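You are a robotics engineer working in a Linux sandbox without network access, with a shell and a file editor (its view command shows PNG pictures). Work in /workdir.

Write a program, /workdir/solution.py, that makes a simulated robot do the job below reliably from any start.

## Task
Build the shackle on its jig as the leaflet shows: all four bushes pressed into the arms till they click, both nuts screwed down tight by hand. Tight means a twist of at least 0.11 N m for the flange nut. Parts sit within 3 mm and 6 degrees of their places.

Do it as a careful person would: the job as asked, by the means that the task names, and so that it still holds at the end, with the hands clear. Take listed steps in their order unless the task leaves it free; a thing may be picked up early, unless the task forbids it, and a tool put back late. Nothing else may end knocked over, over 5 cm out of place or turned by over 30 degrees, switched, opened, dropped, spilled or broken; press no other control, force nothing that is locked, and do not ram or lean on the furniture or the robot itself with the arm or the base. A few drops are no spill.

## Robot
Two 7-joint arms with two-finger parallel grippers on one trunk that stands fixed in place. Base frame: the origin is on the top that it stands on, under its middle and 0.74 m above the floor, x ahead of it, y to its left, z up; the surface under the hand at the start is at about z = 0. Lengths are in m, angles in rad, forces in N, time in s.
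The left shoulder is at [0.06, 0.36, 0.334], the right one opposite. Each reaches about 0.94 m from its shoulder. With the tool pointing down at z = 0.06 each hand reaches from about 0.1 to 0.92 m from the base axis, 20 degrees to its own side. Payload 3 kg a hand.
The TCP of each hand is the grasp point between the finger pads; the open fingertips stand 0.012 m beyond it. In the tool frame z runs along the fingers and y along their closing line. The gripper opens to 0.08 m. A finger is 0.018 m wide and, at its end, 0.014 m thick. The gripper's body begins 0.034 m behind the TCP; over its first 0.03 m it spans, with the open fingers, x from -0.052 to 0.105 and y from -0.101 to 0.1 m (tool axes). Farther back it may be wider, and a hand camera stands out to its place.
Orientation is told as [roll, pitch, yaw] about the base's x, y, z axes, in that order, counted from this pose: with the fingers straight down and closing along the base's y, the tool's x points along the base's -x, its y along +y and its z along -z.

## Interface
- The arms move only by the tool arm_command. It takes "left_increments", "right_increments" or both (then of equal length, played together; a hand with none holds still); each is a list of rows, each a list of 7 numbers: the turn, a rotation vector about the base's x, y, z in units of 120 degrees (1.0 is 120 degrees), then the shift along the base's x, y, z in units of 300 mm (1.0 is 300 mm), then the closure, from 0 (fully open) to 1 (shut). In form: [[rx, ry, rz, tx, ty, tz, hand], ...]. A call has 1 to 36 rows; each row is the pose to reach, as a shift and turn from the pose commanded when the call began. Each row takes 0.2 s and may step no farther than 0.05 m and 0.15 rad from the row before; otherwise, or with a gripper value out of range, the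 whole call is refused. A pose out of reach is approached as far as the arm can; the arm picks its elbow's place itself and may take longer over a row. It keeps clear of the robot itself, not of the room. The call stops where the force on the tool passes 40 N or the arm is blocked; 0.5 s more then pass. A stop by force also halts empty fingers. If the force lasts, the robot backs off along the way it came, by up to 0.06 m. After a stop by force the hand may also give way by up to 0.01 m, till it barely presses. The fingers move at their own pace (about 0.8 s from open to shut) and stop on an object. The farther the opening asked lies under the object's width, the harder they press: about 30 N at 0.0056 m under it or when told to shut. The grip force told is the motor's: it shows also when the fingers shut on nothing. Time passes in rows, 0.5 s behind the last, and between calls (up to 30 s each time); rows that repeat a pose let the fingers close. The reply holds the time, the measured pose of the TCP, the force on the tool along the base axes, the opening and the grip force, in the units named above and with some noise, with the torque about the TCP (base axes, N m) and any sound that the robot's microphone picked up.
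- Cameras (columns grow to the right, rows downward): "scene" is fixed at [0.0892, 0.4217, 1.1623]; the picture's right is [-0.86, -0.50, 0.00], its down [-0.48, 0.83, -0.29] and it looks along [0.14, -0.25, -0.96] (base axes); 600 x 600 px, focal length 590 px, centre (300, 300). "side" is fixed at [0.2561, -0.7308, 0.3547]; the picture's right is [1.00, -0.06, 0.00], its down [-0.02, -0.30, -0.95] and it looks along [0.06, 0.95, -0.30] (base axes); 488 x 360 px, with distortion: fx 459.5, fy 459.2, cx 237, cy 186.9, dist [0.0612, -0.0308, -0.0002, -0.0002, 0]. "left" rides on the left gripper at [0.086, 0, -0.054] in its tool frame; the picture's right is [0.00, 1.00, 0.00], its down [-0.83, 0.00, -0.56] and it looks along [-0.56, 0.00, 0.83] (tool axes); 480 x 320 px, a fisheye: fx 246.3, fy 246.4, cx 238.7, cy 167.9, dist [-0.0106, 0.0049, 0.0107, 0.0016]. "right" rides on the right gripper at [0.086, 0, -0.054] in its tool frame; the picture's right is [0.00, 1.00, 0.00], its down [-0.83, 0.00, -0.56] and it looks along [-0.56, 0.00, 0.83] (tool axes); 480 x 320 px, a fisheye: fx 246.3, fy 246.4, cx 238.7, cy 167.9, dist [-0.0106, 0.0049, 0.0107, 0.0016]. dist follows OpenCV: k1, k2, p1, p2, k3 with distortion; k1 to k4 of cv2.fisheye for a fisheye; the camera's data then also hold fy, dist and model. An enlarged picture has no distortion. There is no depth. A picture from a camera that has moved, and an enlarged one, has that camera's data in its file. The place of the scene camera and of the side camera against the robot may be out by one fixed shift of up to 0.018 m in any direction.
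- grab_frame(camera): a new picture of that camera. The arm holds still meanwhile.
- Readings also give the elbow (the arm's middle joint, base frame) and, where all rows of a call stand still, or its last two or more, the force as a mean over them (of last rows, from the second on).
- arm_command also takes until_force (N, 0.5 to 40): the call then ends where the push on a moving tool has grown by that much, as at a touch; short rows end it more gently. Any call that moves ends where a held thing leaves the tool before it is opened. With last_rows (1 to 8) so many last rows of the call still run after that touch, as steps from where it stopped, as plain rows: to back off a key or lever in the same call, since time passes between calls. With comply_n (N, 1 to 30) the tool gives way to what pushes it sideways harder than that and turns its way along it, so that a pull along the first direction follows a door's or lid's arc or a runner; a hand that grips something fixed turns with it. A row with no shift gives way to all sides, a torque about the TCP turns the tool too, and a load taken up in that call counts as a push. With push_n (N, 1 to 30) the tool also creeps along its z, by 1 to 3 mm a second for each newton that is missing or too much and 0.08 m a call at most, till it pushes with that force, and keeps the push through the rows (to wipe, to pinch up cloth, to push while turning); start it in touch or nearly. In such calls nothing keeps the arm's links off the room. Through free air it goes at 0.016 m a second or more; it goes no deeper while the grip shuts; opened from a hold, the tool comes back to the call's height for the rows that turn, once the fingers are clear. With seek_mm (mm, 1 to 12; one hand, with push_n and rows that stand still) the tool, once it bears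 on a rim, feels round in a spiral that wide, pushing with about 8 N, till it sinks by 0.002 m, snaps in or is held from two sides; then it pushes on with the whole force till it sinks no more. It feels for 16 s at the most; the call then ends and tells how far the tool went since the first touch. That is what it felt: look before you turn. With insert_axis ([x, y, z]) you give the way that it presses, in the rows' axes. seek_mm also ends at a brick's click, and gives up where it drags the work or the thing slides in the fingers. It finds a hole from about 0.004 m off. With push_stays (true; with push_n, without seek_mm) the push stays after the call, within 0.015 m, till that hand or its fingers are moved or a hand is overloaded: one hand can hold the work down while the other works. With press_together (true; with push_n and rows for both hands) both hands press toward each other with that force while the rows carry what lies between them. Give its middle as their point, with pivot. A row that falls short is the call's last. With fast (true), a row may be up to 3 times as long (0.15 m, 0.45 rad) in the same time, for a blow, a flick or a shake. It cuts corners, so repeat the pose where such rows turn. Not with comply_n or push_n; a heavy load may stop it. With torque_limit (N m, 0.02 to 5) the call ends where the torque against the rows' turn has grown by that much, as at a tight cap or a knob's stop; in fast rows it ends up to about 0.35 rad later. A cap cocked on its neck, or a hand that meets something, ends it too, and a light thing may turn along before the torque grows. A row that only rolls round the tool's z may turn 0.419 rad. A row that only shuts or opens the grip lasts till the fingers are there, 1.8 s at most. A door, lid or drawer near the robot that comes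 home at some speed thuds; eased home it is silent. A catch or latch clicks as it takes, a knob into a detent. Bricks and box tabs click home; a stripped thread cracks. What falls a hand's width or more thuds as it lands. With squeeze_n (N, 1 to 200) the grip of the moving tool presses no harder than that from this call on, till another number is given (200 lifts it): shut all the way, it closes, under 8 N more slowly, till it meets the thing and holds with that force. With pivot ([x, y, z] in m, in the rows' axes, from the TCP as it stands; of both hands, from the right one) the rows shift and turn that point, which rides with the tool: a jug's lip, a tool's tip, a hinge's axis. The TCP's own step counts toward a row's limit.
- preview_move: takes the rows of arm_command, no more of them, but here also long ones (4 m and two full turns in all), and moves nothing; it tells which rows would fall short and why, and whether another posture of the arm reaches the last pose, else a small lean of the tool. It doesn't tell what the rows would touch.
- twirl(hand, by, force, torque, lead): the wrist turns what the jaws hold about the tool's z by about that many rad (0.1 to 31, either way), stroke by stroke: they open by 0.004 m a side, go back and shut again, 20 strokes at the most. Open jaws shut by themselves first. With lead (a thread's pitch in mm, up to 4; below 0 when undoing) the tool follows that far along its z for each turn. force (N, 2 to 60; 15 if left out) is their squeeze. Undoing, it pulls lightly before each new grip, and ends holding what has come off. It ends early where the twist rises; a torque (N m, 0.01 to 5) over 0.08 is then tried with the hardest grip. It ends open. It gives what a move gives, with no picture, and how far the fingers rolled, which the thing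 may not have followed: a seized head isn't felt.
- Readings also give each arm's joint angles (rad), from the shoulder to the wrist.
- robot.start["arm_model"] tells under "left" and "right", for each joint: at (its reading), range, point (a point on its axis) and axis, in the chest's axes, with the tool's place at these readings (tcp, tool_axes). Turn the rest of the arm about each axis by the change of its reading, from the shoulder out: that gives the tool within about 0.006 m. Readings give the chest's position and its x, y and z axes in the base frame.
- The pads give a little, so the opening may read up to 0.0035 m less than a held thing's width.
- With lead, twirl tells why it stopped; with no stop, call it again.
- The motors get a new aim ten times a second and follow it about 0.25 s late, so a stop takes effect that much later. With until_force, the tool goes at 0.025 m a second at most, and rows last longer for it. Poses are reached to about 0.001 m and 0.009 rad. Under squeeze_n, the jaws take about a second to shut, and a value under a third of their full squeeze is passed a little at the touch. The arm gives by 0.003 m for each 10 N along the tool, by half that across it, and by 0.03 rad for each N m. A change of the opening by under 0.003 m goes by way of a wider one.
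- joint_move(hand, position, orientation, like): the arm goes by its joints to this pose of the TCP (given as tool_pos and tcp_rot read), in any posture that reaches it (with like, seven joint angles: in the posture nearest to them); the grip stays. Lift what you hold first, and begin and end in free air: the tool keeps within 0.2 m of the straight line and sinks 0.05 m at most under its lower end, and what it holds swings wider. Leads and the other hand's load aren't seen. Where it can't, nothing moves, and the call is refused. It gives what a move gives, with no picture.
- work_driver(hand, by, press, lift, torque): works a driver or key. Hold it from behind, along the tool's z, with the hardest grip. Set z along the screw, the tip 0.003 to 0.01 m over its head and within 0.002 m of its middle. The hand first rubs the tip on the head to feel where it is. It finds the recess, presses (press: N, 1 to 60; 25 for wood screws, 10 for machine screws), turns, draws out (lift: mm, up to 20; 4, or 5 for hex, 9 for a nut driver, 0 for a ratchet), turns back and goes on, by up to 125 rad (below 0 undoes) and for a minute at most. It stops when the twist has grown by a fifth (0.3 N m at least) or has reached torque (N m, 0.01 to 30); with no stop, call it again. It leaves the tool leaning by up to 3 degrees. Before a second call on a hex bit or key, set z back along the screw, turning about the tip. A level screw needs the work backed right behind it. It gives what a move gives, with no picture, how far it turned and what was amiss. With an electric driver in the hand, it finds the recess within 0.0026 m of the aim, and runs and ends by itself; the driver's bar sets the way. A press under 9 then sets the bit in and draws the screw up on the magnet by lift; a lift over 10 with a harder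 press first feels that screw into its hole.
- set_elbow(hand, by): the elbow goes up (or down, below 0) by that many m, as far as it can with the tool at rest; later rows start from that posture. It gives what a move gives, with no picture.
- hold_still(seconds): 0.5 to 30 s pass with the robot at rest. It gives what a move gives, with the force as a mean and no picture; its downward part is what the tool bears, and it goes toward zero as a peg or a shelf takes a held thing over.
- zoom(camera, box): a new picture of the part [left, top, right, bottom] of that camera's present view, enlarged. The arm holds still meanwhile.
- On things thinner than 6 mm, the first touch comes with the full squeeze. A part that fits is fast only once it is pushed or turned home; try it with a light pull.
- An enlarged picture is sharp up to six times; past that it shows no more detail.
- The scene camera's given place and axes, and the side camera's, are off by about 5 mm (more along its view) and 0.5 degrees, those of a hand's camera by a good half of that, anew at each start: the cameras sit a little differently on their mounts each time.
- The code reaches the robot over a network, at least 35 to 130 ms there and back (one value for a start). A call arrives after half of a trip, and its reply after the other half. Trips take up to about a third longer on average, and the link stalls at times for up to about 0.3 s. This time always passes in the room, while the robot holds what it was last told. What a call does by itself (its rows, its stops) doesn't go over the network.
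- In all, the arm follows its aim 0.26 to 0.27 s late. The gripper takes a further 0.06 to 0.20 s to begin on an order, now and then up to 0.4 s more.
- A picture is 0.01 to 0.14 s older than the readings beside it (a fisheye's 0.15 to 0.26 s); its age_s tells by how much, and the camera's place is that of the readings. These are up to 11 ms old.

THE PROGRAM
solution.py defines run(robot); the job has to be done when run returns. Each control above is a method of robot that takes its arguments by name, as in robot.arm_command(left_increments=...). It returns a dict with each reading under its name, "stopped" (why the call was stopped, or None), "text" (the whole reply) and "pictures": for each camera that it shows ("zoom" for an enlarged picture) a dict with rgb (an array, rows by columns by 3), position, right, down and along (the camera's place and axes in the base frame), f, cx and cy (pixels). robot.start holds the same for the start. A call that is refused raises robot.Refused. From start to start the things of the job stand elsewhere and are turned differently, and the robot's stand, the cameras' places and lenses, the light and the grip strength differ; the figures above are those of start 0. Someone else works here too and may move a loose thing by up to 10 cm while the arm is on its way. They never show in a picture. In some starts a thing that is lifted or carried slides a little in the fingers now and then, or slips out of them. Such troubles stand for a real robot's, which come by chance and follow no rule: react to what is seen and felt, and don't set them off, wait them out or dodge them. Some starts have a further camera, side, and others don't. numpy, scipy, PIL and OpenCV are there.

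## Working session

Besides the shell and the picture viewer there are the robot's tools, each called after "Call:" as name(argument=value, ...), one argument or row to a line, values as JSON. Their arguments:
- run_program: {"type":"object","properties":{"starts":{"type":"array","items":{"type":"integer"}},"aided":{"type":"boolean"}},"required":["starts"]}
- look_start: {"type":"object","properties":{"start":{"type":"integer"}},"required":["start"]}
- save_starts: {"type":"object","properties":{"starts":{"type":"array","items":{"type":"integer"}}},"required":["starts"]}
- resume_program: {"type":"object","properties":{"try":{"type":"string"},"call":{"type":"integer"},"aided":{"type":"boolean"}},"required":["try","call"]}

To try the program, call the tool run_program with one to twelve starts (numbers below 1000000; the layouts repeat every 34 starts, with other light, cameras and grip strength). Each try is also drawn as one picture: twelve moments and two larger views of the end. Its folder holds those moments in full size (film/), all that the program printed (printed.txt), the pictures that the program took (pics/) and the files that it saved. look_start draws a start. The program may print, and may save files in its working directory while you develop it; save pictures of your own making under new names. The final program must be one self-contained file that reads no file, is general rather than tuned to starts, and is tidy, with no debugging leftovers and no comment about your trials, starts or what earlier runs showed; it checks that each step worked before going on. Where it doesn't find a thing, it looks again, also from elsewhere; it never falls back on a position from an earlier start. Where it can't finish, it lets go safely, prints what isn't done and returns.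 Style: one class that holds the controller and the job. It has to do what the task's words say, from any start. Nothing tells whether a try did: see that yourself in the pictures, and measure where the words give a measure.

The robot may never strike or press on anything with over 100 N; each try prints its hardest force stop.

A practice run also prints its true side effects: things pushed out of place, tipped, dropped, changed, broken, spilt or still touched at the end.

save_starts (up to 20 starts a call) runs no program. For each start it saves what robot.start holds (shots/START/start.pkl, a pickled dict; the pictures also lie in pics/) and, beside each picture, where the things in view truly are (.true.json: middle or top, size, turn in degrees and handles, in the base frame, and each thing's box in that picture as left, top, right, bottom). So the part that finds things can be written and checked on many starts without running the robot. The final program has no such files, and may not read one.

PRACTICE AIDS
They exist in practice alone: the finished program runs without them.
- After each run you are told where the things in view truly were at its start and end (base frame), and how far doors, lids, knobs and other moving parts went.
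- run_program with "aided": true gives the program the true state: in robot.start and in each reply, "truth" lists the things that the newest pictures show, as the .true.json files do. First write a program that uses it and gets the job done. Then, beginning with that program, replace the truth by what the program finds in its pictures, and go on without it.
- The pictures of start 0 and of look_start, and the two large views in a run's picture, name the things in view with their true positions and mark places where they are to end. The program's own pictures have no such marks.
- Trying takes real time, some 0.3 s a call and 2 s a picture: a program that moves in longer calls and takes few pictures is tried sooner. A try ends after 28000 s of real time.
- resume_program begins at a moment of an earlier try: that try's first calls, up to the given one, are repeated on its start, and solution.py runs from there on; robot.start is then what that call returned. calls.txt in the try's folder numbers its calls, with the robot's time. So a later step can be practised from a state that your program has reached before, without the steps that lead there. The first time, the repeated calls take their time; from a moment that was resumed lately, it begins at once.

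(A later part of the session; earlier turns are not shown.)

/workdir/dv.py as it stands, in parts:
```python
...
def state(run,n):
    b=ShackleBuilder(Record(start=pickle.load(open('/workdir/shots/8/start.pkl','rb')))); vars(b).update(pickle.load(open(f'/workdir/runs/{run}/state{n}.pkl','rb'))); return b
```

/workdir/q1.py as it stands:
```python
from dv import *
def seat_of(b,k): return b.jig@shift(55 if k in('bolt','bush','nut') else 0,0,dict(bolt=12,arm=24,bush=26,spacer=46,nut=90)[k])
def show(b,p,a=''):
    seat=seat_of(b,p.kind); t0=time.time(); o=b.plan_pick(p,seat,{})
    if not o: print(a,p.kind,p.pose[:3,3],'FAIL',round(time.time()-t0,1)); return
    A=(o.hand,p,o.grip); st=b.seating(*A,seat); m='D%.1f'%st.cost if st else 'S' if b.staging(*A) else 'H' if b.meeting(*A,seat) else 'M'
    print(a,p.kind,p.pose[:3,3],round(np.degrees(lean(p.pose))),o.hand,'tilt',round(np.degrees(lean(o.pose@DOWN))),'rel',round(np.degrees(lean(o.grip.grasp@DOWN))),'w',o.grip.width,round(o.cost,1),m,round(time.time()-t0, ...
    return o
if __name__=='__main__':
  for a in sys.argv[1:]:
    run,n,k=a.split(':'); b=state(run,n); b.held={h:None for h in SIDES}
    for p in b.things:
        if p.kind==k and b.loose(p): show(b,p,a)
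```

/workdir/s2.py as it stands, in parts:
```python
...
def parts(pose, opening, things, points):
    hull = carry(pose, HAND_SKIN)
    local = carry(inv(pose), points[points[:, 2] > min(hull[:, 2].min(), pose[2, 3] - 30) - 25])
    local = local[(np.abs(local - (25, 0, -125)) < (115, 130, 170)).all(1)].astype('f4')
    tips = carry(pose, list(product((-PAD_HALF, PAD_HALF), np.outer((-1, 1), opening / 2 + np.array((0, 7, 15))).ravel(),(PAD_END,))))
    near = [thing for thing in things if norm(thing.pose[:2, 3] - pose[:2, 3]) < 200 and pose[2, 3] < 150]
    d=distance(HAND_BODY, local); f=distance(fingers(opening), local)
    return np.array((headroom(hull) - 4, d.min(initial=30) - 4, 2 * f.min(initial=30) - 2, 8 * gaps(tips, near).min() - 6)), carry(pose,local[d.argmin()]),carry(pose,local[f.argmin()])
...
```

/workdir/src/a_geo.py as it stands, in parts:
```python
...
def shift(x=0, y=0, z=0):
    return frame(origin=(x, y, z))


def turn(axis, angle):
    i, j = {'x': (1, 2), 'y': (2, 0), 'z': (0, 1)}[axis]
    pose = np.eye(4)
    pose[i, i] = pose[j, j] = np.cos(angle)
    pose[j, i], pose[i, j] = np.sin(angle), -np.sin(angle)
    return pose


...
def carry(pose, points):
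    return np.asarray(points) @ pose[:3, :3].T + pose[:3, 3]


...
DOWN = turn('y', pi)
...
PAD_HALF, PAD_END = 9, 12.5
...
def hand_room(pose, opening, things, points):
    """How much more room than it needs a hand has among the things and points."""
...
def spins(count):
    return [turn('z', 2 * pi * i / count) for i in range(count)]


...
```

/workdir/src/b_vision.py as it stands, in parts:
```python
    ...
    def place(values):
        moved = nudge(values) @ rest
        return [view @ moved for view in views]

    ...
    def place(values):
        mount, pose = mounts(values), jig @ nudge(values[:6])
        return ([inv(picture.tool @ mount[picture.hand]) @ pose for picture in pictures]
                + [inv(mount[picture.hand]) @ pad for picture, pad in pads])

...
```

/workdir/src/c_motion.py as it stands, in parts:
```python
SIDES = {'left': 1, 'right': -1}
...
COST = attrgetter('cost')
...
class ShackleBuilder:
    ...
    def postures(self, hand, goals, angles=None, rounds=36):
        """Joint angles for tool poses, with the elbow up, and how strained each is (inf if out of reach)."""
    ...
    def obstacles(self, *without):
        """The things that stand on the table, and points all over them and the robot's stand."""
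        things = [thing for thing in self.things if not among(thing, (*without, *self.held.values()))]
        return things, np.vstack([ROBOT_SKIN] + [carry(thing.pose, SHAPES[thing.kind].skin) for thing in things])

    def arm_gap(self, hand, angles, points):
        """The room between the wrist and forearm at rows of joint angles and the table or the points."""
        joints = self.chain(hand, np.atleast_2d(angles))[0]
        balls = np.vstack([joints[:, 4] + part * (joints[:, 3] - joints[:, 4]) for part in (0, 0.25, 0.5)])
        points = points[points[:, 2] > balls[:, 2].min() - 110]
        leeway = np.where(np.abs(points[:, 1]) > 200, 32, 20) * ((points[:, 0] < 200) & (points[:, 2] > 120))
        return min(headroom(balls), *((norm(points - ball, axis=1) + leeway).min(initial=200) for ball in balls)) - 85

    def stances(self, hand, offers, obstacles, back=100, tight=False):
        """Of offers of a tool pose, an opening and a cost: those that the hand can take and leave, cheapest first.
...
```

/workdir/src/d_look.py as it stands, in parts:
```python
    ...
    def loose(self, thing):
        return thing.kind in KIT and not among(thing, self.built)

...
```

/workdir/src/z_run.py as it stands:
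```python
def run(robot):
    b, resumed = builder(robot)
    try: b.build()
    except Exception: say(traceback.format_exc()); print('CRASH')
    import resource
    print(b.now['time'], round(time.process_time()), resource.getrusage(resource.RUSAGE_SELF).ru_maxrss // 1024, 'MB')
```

```bash
cd /workdir; cat > s10.py <<'E'
from q1 import *
def tips(place,pitches,count):
    offers=[]
    for (opening,roll),pitch in product(((0,0),(80,-12),(80,12),(80,-24),(80,24)),pitches):
        pose=turn('x',radians(roll))@turn('y',radians(pitch))@DOWN
        ends=carry(pose,list(product((-PAD_HALF,PAD_HALF),(-opening/2-14,opening/2+14),(PAD_END,))))
        low=ends[ends[:,2]<ends[:,2].min()+.1].mean(0)
        offers+=[Record(pose=place@spin@shift(*((0,0,1.5)-low))@pose,opening=opening,cost=0,info=(opening,roll,pitch)) for spin in spins(count)]
    return offers
b=state('035_start49',int(sys.argv[1])); b.held={h:None for h in SIDES}; b.barred=[]
keep=[t for t in b.things if not b.loose(t)]
for board in (1,0):
  b.things=[t for t in keep if board or 'board' not in t.kind]
  for z in (13,20):
    for r in (88,95,103,112):
        P=shift(60+r*np.cos(-.25),360+r*np.sin(-.25),z); ob=b.obstacles(); t0=time.time()
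        O=tips(P,range(-50,71,10),24)
        S=list(islice(merge(*(b.stances(h,O,ob,60,True) for h in SIDES),key=COST),3))
        print('board',board,'z',z,'r',r,[(s.hand[0],s.info,round(s.cost,1),round(float(hand_room(s.pose,s.opening,*ob)),1)) for s in S],round(time.time()-t0))
E
python s10.py $(grep checkpoint runs/035_start49/log.txt | tail -1 | cut -d' ' -f2) | sed 's/np.float64//g'
```

```text
board 1 z 13 r 88 [] 1
board 1 z 13 r 95 [] 1
board 1 z 13 r 103 [] 1
board 1 z 13 r 112 [('r', (80, -12, -40), (3.1), 3.0), ('l', (80, -12, 50), (5.0), -1.1), ('r', (80, -12, 50), (5.2), -1.1)] 2
board 1 z 20 r 88 [] 1
board 1 z 20 r 95 [] 1
board 1 z 20 r 103 [] 2
board 1 z 20 r 112 [('l', (80, -12, 50), (2.7), 1.7), ('r', (80, -12, 50), (2.8), 1.7), ('l', (80, 12, 50), (2.8), 1.0)] 3
board 0 z 13 r 88 [] 0
board 0 z 13 r 95 [] 1
board 0 z 13 r 103 [] 1
board 0 z 13 r 112 [('l', (0, 0, 60), (2.4), 0.1), ('r', (80, -12, -40), (3.1), 3.0), ('r', (80, -12, -40), (3.4), 0.5)] 1
board 0 z 20 r 88 [] 1
board 0 z 20 r 95 [] 1
board 0 z 20 r 103 [] 1
board 0 z 20 r 112 [('l', (0, 0, 60), (2.2), 2.4), ('l', (80, -12, 50), (2.7), 1.7), ('r', (80, -12, 50), (2.8), 1.7)] 3
```

```bash
cd /workdir; cat > s11.py <<'E'
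import sys; sys.argv=['',558]
src=open('s10.py').read().split('for board in')[0]; exec(src)
from s2 import parts
b.things=[t for t in keep if 'board' not in t.kind]; ob=b.obstacles()
for r in (103,95):
  P=shift(60+r*np.cos(-.25),360+r*np.sin(-.25),20)
  O=tips(P,range(50,76,5),24); R=[parts(o.pose,o.opening,*ob) for o in O]
  for i in np.argsort([-x[0].min() for x in R])[:6]:
    o=O[i]; A,S=b.postures('left',[o.pose]); A2,S2=b.postures('right',[o.pose]); print(r,o.info,R[i][0],R[i][1].round(),round(float(hand_room(o.pose,o.opening,*ob)),1),S,S2,round(b.arm_gap('left',A[0],ob[1])))
E
python s11.py
```

```text
103 (80, 12, 65) [ 11.46   5.64   5.37 164.34] [296. 272.  38.] 5.4 [0.1] [inf] 71
103 (80, 12, 60) [ 17.59   5.26   4.54 164.34] [303. 269.  90.] 4.5 [0.31] [0.34] 89
103 (80, -24, 60) [  9.32   3.11   2.98 162.75] [147. 348. 164.] 3.0 [0.36] [0.23] 88
103 (80, 12, 70) [  5.45   2.72   6.04 164.34] [251. 283.  12.] 2.7 [0.03] [inf] 65
103 (80, -24, 60) [  9.32   2.1    2.94 162.75] [147. 348. 152.] 2.1 [0.45] [inf] 84
103 (80, 12, 65) [ 11.46   1.86   4.88 164.34] [303. 269.  90.] 1.9 [0.09] [0.35] 44
95 (80, 12, 70) [  5.45   4.99   1.92 164.34] [251. 283.  12.] 1.9 [0.04] [inf] 65
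95 (80, 12, 70) [  5.45   0.88   1.44 164.34] [303. 269.  90.] 0.9 [0.06] [0.37] 35
95 (80, 12, 75) [ -0.42   1.61   3.47 164.34] [251. 256.  12.] -0.4 [0.05] [0.38] 27
95 (80, 12, 65) [ 11.46   4.43  -0.44 164.34] [148. 360. 164.] -0.4 [0.17] [inf] 71
95 (80, 12, 65) [ 11.46   2.03  -0.89 164.34] [303. 269.  90.] -0.9 [0.15] [0.36] 45
95 (0, 0, 65) [  3.25   4.1   -1.51 166.  ] [287. 254.  50.] -1.5 [0.12] [0.28] 40
```

```bash
cd /workdir && wc -l src/*.py && cat mk.sh
```

```text
  347 src/a_geo.py
  386 src/b_vision.py
  315 src/c_motion.py
  113 src/d_look.py
  507 src/e_job.py
   76 src/z_dev.py
    6 src/z_run.py
 1750 total
#!/bin/bash
cd /workdir; rm -f resume.pkl resume.txt
cat src/[a-e]_*.py src/z_dev.py src/z_run.py > solution.py
if [ -n "$1" ]; then cp runs/$1/state$2.pkl resume.pkl; echo $2 > resume.txt; fi
python -m pyflakes solution.py 2>/dev/null; python -m py_compile solution.py
```

```bash
cd /workdir && cat src/a_geo.py
```

```text
"""Builds the shackle on its jig, with the hand cameras and the sense of force.

Lengths are in mm, angles in rad. A pose is a 4 x 4 matrix, in the base frame unless told otherwise.
"""
from functools import cache
from heapq import merge
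from itertools import cycle, islice, product, tee
from operator import attrgetter
from types import SimpleNamespace as Record

import cv2
import numpy as np
from numpy import pi, radians
from numpy.linalg import inv, norm
from scipy.optimize import least_squares
from scipy.spatial import cKDTree
from scipy.spatial.transform import Rotation


# ---------------------------------------------------------------- poses

def frame(axes=np.eye(3), origin=(0, 0, 0)):
    pose = np.eye(4)
    pose[:3, :3], pose[:3, 3] = axes, origin
    return pose


def shift(x=0, y=0, z=0):
    return frame(origin=(x, y, z))


def turn(axis, angle):
    i, j = {'x': (1, 2), 'y': (2, 0), 'z': (0, 1)}[axis]
    pose = np.eye(4)
    pose[i, i] = pose[j, j] = np.cos(angle)
    pose[j, i], pose[i, j] = np.sin(angle), -np.sin(angle)
    return pose


def nudge(step):
    """The pose of a shift and a rotation vector."""
    return frame(Rotation.from_rotvec(step[3:]).as_matrix(), step[:3])


def difference(start, end):
    """The shift and the rotation vector from one pose to another, along the base's axes."""
    return end[:3, 3] - start[:3, 3], Rotation.from_matrix(end[:3, :3] @ start[:3, :3].T).as_rotvec()


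def carry(pose, points):
    return np.asarray(points) @ pose[:3, :3].T + pose[:3, 3]


def apart(first, second):
    """How far two poses differ, with a turn of 0.01 rad counted as 1 mm."""
    way, spin = difference(first, second)
    return norm(way) + 100 * norm(spin)


def spin_of(pose):
    """The turn about z that a pose's x has, seen from above."""
    return turn('z', np.arctan2(pose[1, 0], pose[0, 0]))


def lean(pose):
    """The angle between a pose's z and straight up."""
    return np.arccos(np.clip(pose[2, 2], -1, 1))


# ---------------------------------------------------------------- shapes

def tube(radius, low, high, x=0, y=0, bevels=(0, 0), hole=False):
    return Record(sides=0, x=x, y=y, a=radius, b=radius, low=low, high=high, bevels=bevels, hole=hole)


def bore(radius, low, high, x=0, y=0, bevel=0):
    return tube(radius, low, high, x, y, (-bevel, -bevel), True)


def hexagon(flats, low, high, x=0, hole=False):
    return Record(sides=6, x=x, y=0, a=flats / 2, b=flats / 2, low=low, high=high, bevels=(0, 0), hole=hole)


def block(half_x, half_y, low, high, x=0, y=0):
    return Record(sides=4, x=x, y=y, a=half_x, b=half_y, low=low, high=high, bevels=(0, 0), hole=False)


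def distance(solids, points):
    """About how far each point lies outside the solids; below zero inside them."""
    x, y, z = points[..., 0], points[..., 1], points[..., 2]
    result = np.full(x.shape, 1e3, x.dtype)
    for solid in solids:
        u, v, beyond = np.abs(x - solid.x), np.abs(y - solid.y), (solid.low - z, z - solid.high)
        if solid.sides == 4:
            across = np.maximum(u - solid.a, v - solid.b)
        elif solid.sides == 6:
            across = np.maximum(u, 0.5 * u + 0.866 * v) - solid.a
        else:
            across = np.sqrt(u * u + v * v) - solid.a
        for bevel, end in zip(solid.bevels, beyond):
            if bevel:
                across += bevel * np.clip(1 + end / abs(bevel), 0, 1)
        if solid.hole:
            result = np.maximum(result, -np.maximum(across, np.maximum(*beyond) - 1))
        else:
            result = np.minimum(result, np.maximum(across, np.maximum(*beyond)))
    return result


def line(start, end, step):
    """Points along a line, each with the line's direction."""
    start, way = np.array(start, float), np.subtract(end, start)
    count = max(1, round(norm(way) / step))
    return np.c_[start + np.outer((np.arange(count) + 0.5) / count, way), np.tile(way / norm(way), (count, 1))]


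def corners(solid):
    if solid.sides == 4:
        return np.array([(1, 1), (-1, 1), (-1, -1), (1, -1)]) * (solid.a, solid.b) + (solid.x, solid.y)
    angles = pi / 6 + pi / 3 * np.arange(solid.sides)
    return np.c_[np.cos(angles), np.sin(angles)] * solid.a / 0.866 + (solid.x, solid.y)


def rim(solid, z, step, inset=0):
    """Points round a solid at one height, each with the rim's direction."""
    if solid.sides:
        ends = corners(solid)
        return np.vstack([line((*ends[i - 1], z), (*ends[i], z), step) for i in range(solid.sides)])
    angles = np.linspace(0, 2 * pi, max(8, round(2 * pi * solid.a / step)), endpoint=False)
    cos, sin, radius = np.cos(angles), np.sin(angles), solid.a - inset
    return np.c_[solid.x + radius * cos, solid.y + radius * sin, z + 0 * cos, -sin, cos, 0 * cos]


def skin(solids, step):
    """Points all over the surface of the solids."""
    points = []
    for solid in (each for each in solids if not each.hole):
        for z in np.linspace(solid.low, solid.high, 2 + int((solid.high - solid.low) / step)):
            points += [rim(solid, z, step)[:, :3], [(*corner, z) for corner in corners(solid)] or np.zeros((0, 3))]
        xs, ys = (np.linspace(-half, half, 3 + 2 * int(half / step / 2))[1:-1] for half in (solid.a, solid.b))
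        faces = np.array(list(product(xs + solid.x, ys + solid.y, (solid.low, solid.high))))
        points.append(faces[distance([solid], faces) < 0.1])
    points = np.vstack(points)
    return points[distance(solids, points) > -0.5]


def shape(solids, step, marks=()):
    """A thing's model: its solids (holes last), the edges that pictures show, and points on its surface."""
    edges = [rim(mark, mark.high, step) for mark in marks]
    for solid in solids:
        for z, inward, bevel in zip((solid.low, solid.high), (1, -1), solid.bevels):
            edges += [rim(solid, z, step, bevel)] + [rim(solid, z + inward * abs(bevel), step)] * bool(bevel)
        edges += [line((*corner, solid.low), (*corner, solid.high), step) for corner in corners(solid)]
    edges = np.vstack(edges)
    return Record(solids=solids, marks=marks, step=step, edges=edges[distance(solids, edges[:, :3]) > -0.3],
                  skin=skin(solids, 3 * step))


HALF_SPAN = 55
ENDS = (-HALF_SPAN, HALF_SPAN)
PLATE = 12
SOCKET_TOP = 19.9
BOLT_LENGTH = 91.6
BOLT_TOP = PLATE + BOLT_LENGTH
BOARD = [block(115, 115, 0, PLATE)] + [block(20, 7, PLATE, 20, 71, y) for y in (-27, 27)]
PEG_ROW = (-70, 8.5, 73.5)
PAD_EDGES = (((8.75, 9.4, -5), (8.75, 9.4, 8)), ((8.75, 0.5, 9.7), (8.75, 8.5, 9.7)), ((-8, 8.35, -5.3), (8, 8.35, -5.3)),
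             ((-8.75, 0.5, -5.45), (-8.75, 7.5, -5.45)), ((-8.75, 0, -5), (-8.75, 0, 0)))
SHAPES = {
    'bolt': shape([hexagon(19, 0, 8), tube(9.5, 8, 10.4), tube(13.45, 10.4, 12), tube(5.9, 12, 88),
                   tube(5, 88, BOLT_LENGTH)], 1.2),
    'bush': shape([tube(9.85, 0, 12, bevels=(1.1, 0)), tube(14.95, 12, 20, bevels=(0, 0.8)),
                   bore(6.45, 0, 20, bevel=1)], 1.2),
    'nut': shape([tube(12.95, 0, 2.8, bevels=(0, 1)), hexagon(19, 2.8, 13), bore(6.35, 0, 13)], 1.2),
    'arm': shape([block(45, 11.05, 0.8, 13.2)] + [tube(17.8, 0, 14, x, bevels=(1.35, 1.35)) for x in ENDS]
                 + [bore(10.15, 0, 14, x, bevel=1) for x in ENDS], 1.8),
    'spacer': shape([block(45, 4.05, 2, 20)] + [tube(12.9, 0, 22, x, bevels=(0.65, 0.65)) for x in ENDS]
                    + [bore(6.45, 0, 22, x, bevel=1.15) for x in ENDS], 1.8),
    'jig': shape([block(99.2, 49, 0, PLATE)] + [tube(17.95, PLATE, SOCKET_TOP, x) for x in ENDS]
                 + [hexagon(20.1, PLATE + 1, SOCKET_TOP, x, hole=True) for x in ENDS], 2.2,
                 [tube(2.5, PLATE, 14.6, x, y) for x, y in product((-90, 90), (-40, 40))]
                 + [block(34.9, 5.45, PLATE, 12.1, 0, 41)]),
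    'spacer board': shape(BOARD + [tube(5.8, PLATE, 20, -72, -y) for y in PEG_ROW], 2.5),
    'bolt board': shape(BOARD + [tube(5.8, PLATE, 20, -72, y) for y in PEG_ROW]
                        + [tube(16.5, PLATE, 20, 0, y) for y in (-44, 44)]
                        + [bore(11.5, PLATE + 1, 20, 0, y) for y in (-44, 44)], 2.5),
    'leaflet': shape([block(210, 150, -3, 0, y=150)], 5),
    'pad': Record(solids=[], edges=np.vstack([line(*ends, 0.4) for ends in PAD_EDGES])),
}
SHAPES['leaflet'].skin = skin([block(222, 155, -70, 8, y=150)], 15)
ROBOT = ([tube(73, 0, 340, 60, y) for y in (-360, 360)] + [block(75, 100, 0, 25, 0, y) for y in (-360, 360)]
         + [tube(52, 0, 40), tube(46, 40, 60), tube(32, 60, 86), block(58, 26, 86, 109, 18), tube(28, 109, 300, -10)])
KEEP_OUT = [tube(radius, low, high, 60, y) for y in (-360, 360) for radius, low, high in ((100, 45, 105), (88, 105, 340))]
BACK, FLANK = 710, 1020
ROBOT_SKIN = skin(ROBOT + KEEP_OUT, 12)
SHOULDERS = {hand: skin([block(125, 70, 235, 420, 60, y), tube(85, 420, 720, 60, y)], 25)
             for hand, y in (('left', 360), ('right', -360))}

DOWN = turn('y', pi)
CAMERA_TILT = -0.597
MOUNT = shift(86, 0, -54) @ turn('y', CAMERA_TILT) @ turn('z', pi / 2)
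PAD_HALF, PAD_END = 9, 12.5
HAND_BODY = [block(21, 103, -50, -34), block(26, 103, -75, -50), block(32, 103, -114, -75),
             block(11, 16, -82, -46, -41), block(18, 14, -83, -49, 89.5), block(16, 14, -100, -77, 44),
             block(8, 14, -90, -70, 68), tube(46, -165, -112), block(25, 50, -162, -112, 0, 49),
             tube(60, -267, -165)]
HAND_SKIN = skin(HAND_BODY, 18)


def fingers(width):
    """The solids of the fingers at an opening, in the tool's frame."""
    layers = ((PAD_HALF, 7.5, -7, PAD_END), (10.5, 11, -22, -7), (10.5, 14, -34, -22))
    return [block(half, thick, low, high, 0, side * (width / 2 + thick))
            for side in (-1, 1) for half, thick, low, high in layers]


def headroom(points):
    """How far the points keep from the table, from the frame at the back of the bench and from its sides."""
    return min(points[:, 2].min(), BACK - points[:, 0].max(), FLANK - np.abs(points[:, 1]).max())


def hand_room(pose, opening, things, points):
    """How much more room than it needs a hand has among the things and points."""
    hull = carry(pose, HAND_SKIN)
    rough = min(headroom(hull), distance(KEEP_OUT, hull[::2]).min() + 2)
    if rough < 2:
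        return rough - 4
    local = carry(inv(pose), points[points[:, 2] > min(hull[:, 2].min(), pose[2, 3] - 30) - 25])
    local = local[(np.abs(local - (25, 0, -125)) < (115, 130, 170)).all(1)].astype('f4')
    tips = carry(pose, list(product((-PAD_HALF, PAD_HALF), np.outer((-1, 1), opening / 2 + np.array((0, 7, 15))).ravel(),
                                    (PAD_END,))))
    near = [thing for thing in things if norm(thing.pose[:2, 3] - pose[:2, 3]) < 200 and pose[2, 3] < 150]
    return min(headroom(hull) - 4, distance(HAND_BODY, local).min(initial=30) - 4,
               2 * distance(fingers(opening), local).min(initial=30) - 2, 8 * gaps(tips, near).min() - 6)


def tool(point, yaw=0, pitch=0):
    """A tool pose; a pitch over zero puts the camera on the upper side."""
    return shift(*point) @ turn('z', yaw) @ turn('y', pitch) @ DOWN


def touches(place, opening, pitches, count):
    """Offers of tool poses, from so many sides, whose fingertips are just over a place."""
    return [Record(pose=place @ spin @ turn('y', pitch) @ DOWN @ shift(PAD_HALF * np.sign(pitch), 0, -PAD_END - 1.5),
                   opening=opening, cost=0) for spin, pitch in product(spins(count), radians(pitches))]


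def viewpoint(point, yaw, pitch, reach):
    """The tool pose whose camera has a point in the middle of its picture, that far away."""
    pose = tool((0, 0, 0), yaw, pitch)
    return shift(*(np.array(point) - carry(pose @ MOUNT, (0, 0, reach)))) @ pose


def gaps(points, things):
    """How far each point lies from the table and from the things."""
    return np.min([points[:, 2]] + [distance(SHAPES[thing.kind].solids, carry(inv(thing.pose), points))
                                    for thing in things], 0)


def middle(kind):
    return np.array((0, 0, SHAPES[kind].skin[:, 2].max() / 2))


def grounded(kind, pose):
    """The pose of a part that is turned so and lies on a level top, with its middle over the origin."""
    pose = frame(pose[:3, :3]) @ shift(*-middle(kind))
    return shift(z=-carry(pose, SHAPES[kind].skin)[:, 2].min()) @ pose


def entry(kind, seat):
    """How high over its seat a part first meets the socket or the bolts."""
    return (SOCKET_TOP if kind == 'bolt' else BOLT_TOP) - carry(seat, SHAPES[kind].skin)[:, 2].min()


# ---------------------------------------------------------------- grips

def spins(count):
    return [turn('z', 2 * pi * i / count) for i in range(count)]


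def symmetries(kind):
    """The moves that leave a part as it is."""
    if kind in ('arm', 'spacer'):
        flip = shift(*middle(kind)) @ turn('x', pi) @ shift(*-middle(kind))
        return [spin @ side for spin in spins(2) for side in (np.eye(4), flip)]
    return spins(12 if kind == 'bush' else 6)


def holds(kind, width, point, axes=np.eye(4), round_faces=False, cost=0, depths=(7, 9, 10.5), asides=(0, -5, 5)):
    """Tool poses in a part's frame, pitched all round, whose pads meet the part at a point.

    The point lies at one of the depths beyond the pads' middle and at one of the asides from it.
    """
    found = []
    for pitch, depth, aside in product(range(-180, 180, 10), depths, asides):
        pose = shift(*point) @ axes @ turn('y', radians(pitch)) @ DOWN @ shift(aside, 0, -depth)
        local = carry(inv(pose), SHAPES[kind].skin)
        if distance(fingers(width + 1), local).min() > 0.3 and distance(HAND_BODY, local).min() > 3:
            found.append(Record(pose=pose, width=width, round_faces=round_faces,
                                cost=cost + 0.12 * abs(aside) + 0.04 * (depth - depths[0]) ** 2))
    return found


def bar_holds(kind, width, depths):
    """Holds on a link: on its bar, near the middle or farther out, and on the two faces of an eye."""
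    level = middle(kind)[2]
    return [hold for side in (-1, 1) for hold in
            holds(kind, width, (9 * side, 0, level), depths=depths, asides=(0,))
            + holds(kind, width, (20 * side, 0, level), cost=0.3, depths=depths, asides=(0,))
            + holds(kind, width, (28 * side, 0, level), cost=0.4, depths=depths, asides=(0,))
            + holds(kind, 2 * level, (59 * side, 0, level), turn('x', pi / 2), cost=0.4, depths=(3,), asides=(0,))
            if (hold.pose[2, 2] if hold.width == width else -hold.pose[1, 2]) < -0.5]


def hides_head(grasp):
    """Whether the flange of a bolt that is held so hides its head from the hand's camera."""
    return grasp[2, 0] > 0.25


def bolt_holds():
    """Holds on a bolt's shank, at several heights."""
    found = [hold for height, cost in ((62, 0), (48, 0.2), (72, 0.4), (32, 0.8))
             for hold in holds('bolt', 12, (0, 0, height), round_faces=True, cost=cost, depths=(3, 7, 10), asides=(0,))]
    for hold in found:
        hold.cost += 1.2 * hides_head(hold.pose)
    return found


HOLDS = {
    'bolt': bolt_holds(),
    'bush': (holds('bush', 30, (0, 0, 16), round_faces=True)
             + holds('bush', 20, (0, 0, 5.5), round_faces=True, cost=0.1)),
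    'nut': (holds('nut', 19, (0, 0, 10), turn('z', pi / 2))
            + holds('nut', 26, (0, 0, 1.3), round_faces=True, cost=0.8, depths=(5, 8, 10))),
    'arm': bar_holds('arm', 22.1, (7, 10)),
    'spacer': bar_holds('spacer', 8.1, (5, 8)),
}


def grips(kind, pose):
    """All holds on a part at a pose, from each of its sides; those of one family serve alike afterwards."""
    x, y = pose[2, :2] if abs(pose[2, 2]) < 0.99 else (1, 0)
    flats = symmetries(kind)
    rounds = [turn('z', np.arctan2(y, x)) @ spin for spin in spins(36)]
    return [Record(grasp=side @ hold.pose, width=hold.width, cost=hold.cost + 0.6 * (hold.round_faces and i % 3 > 0),
                   family=(number, i % 6 * (hold.round_faces and kind == 'nut')))
            for number, hold in enumerate(HOLDS[kind]) for i, side in enumerate(rounds if hold.round_faces else flats)]
```

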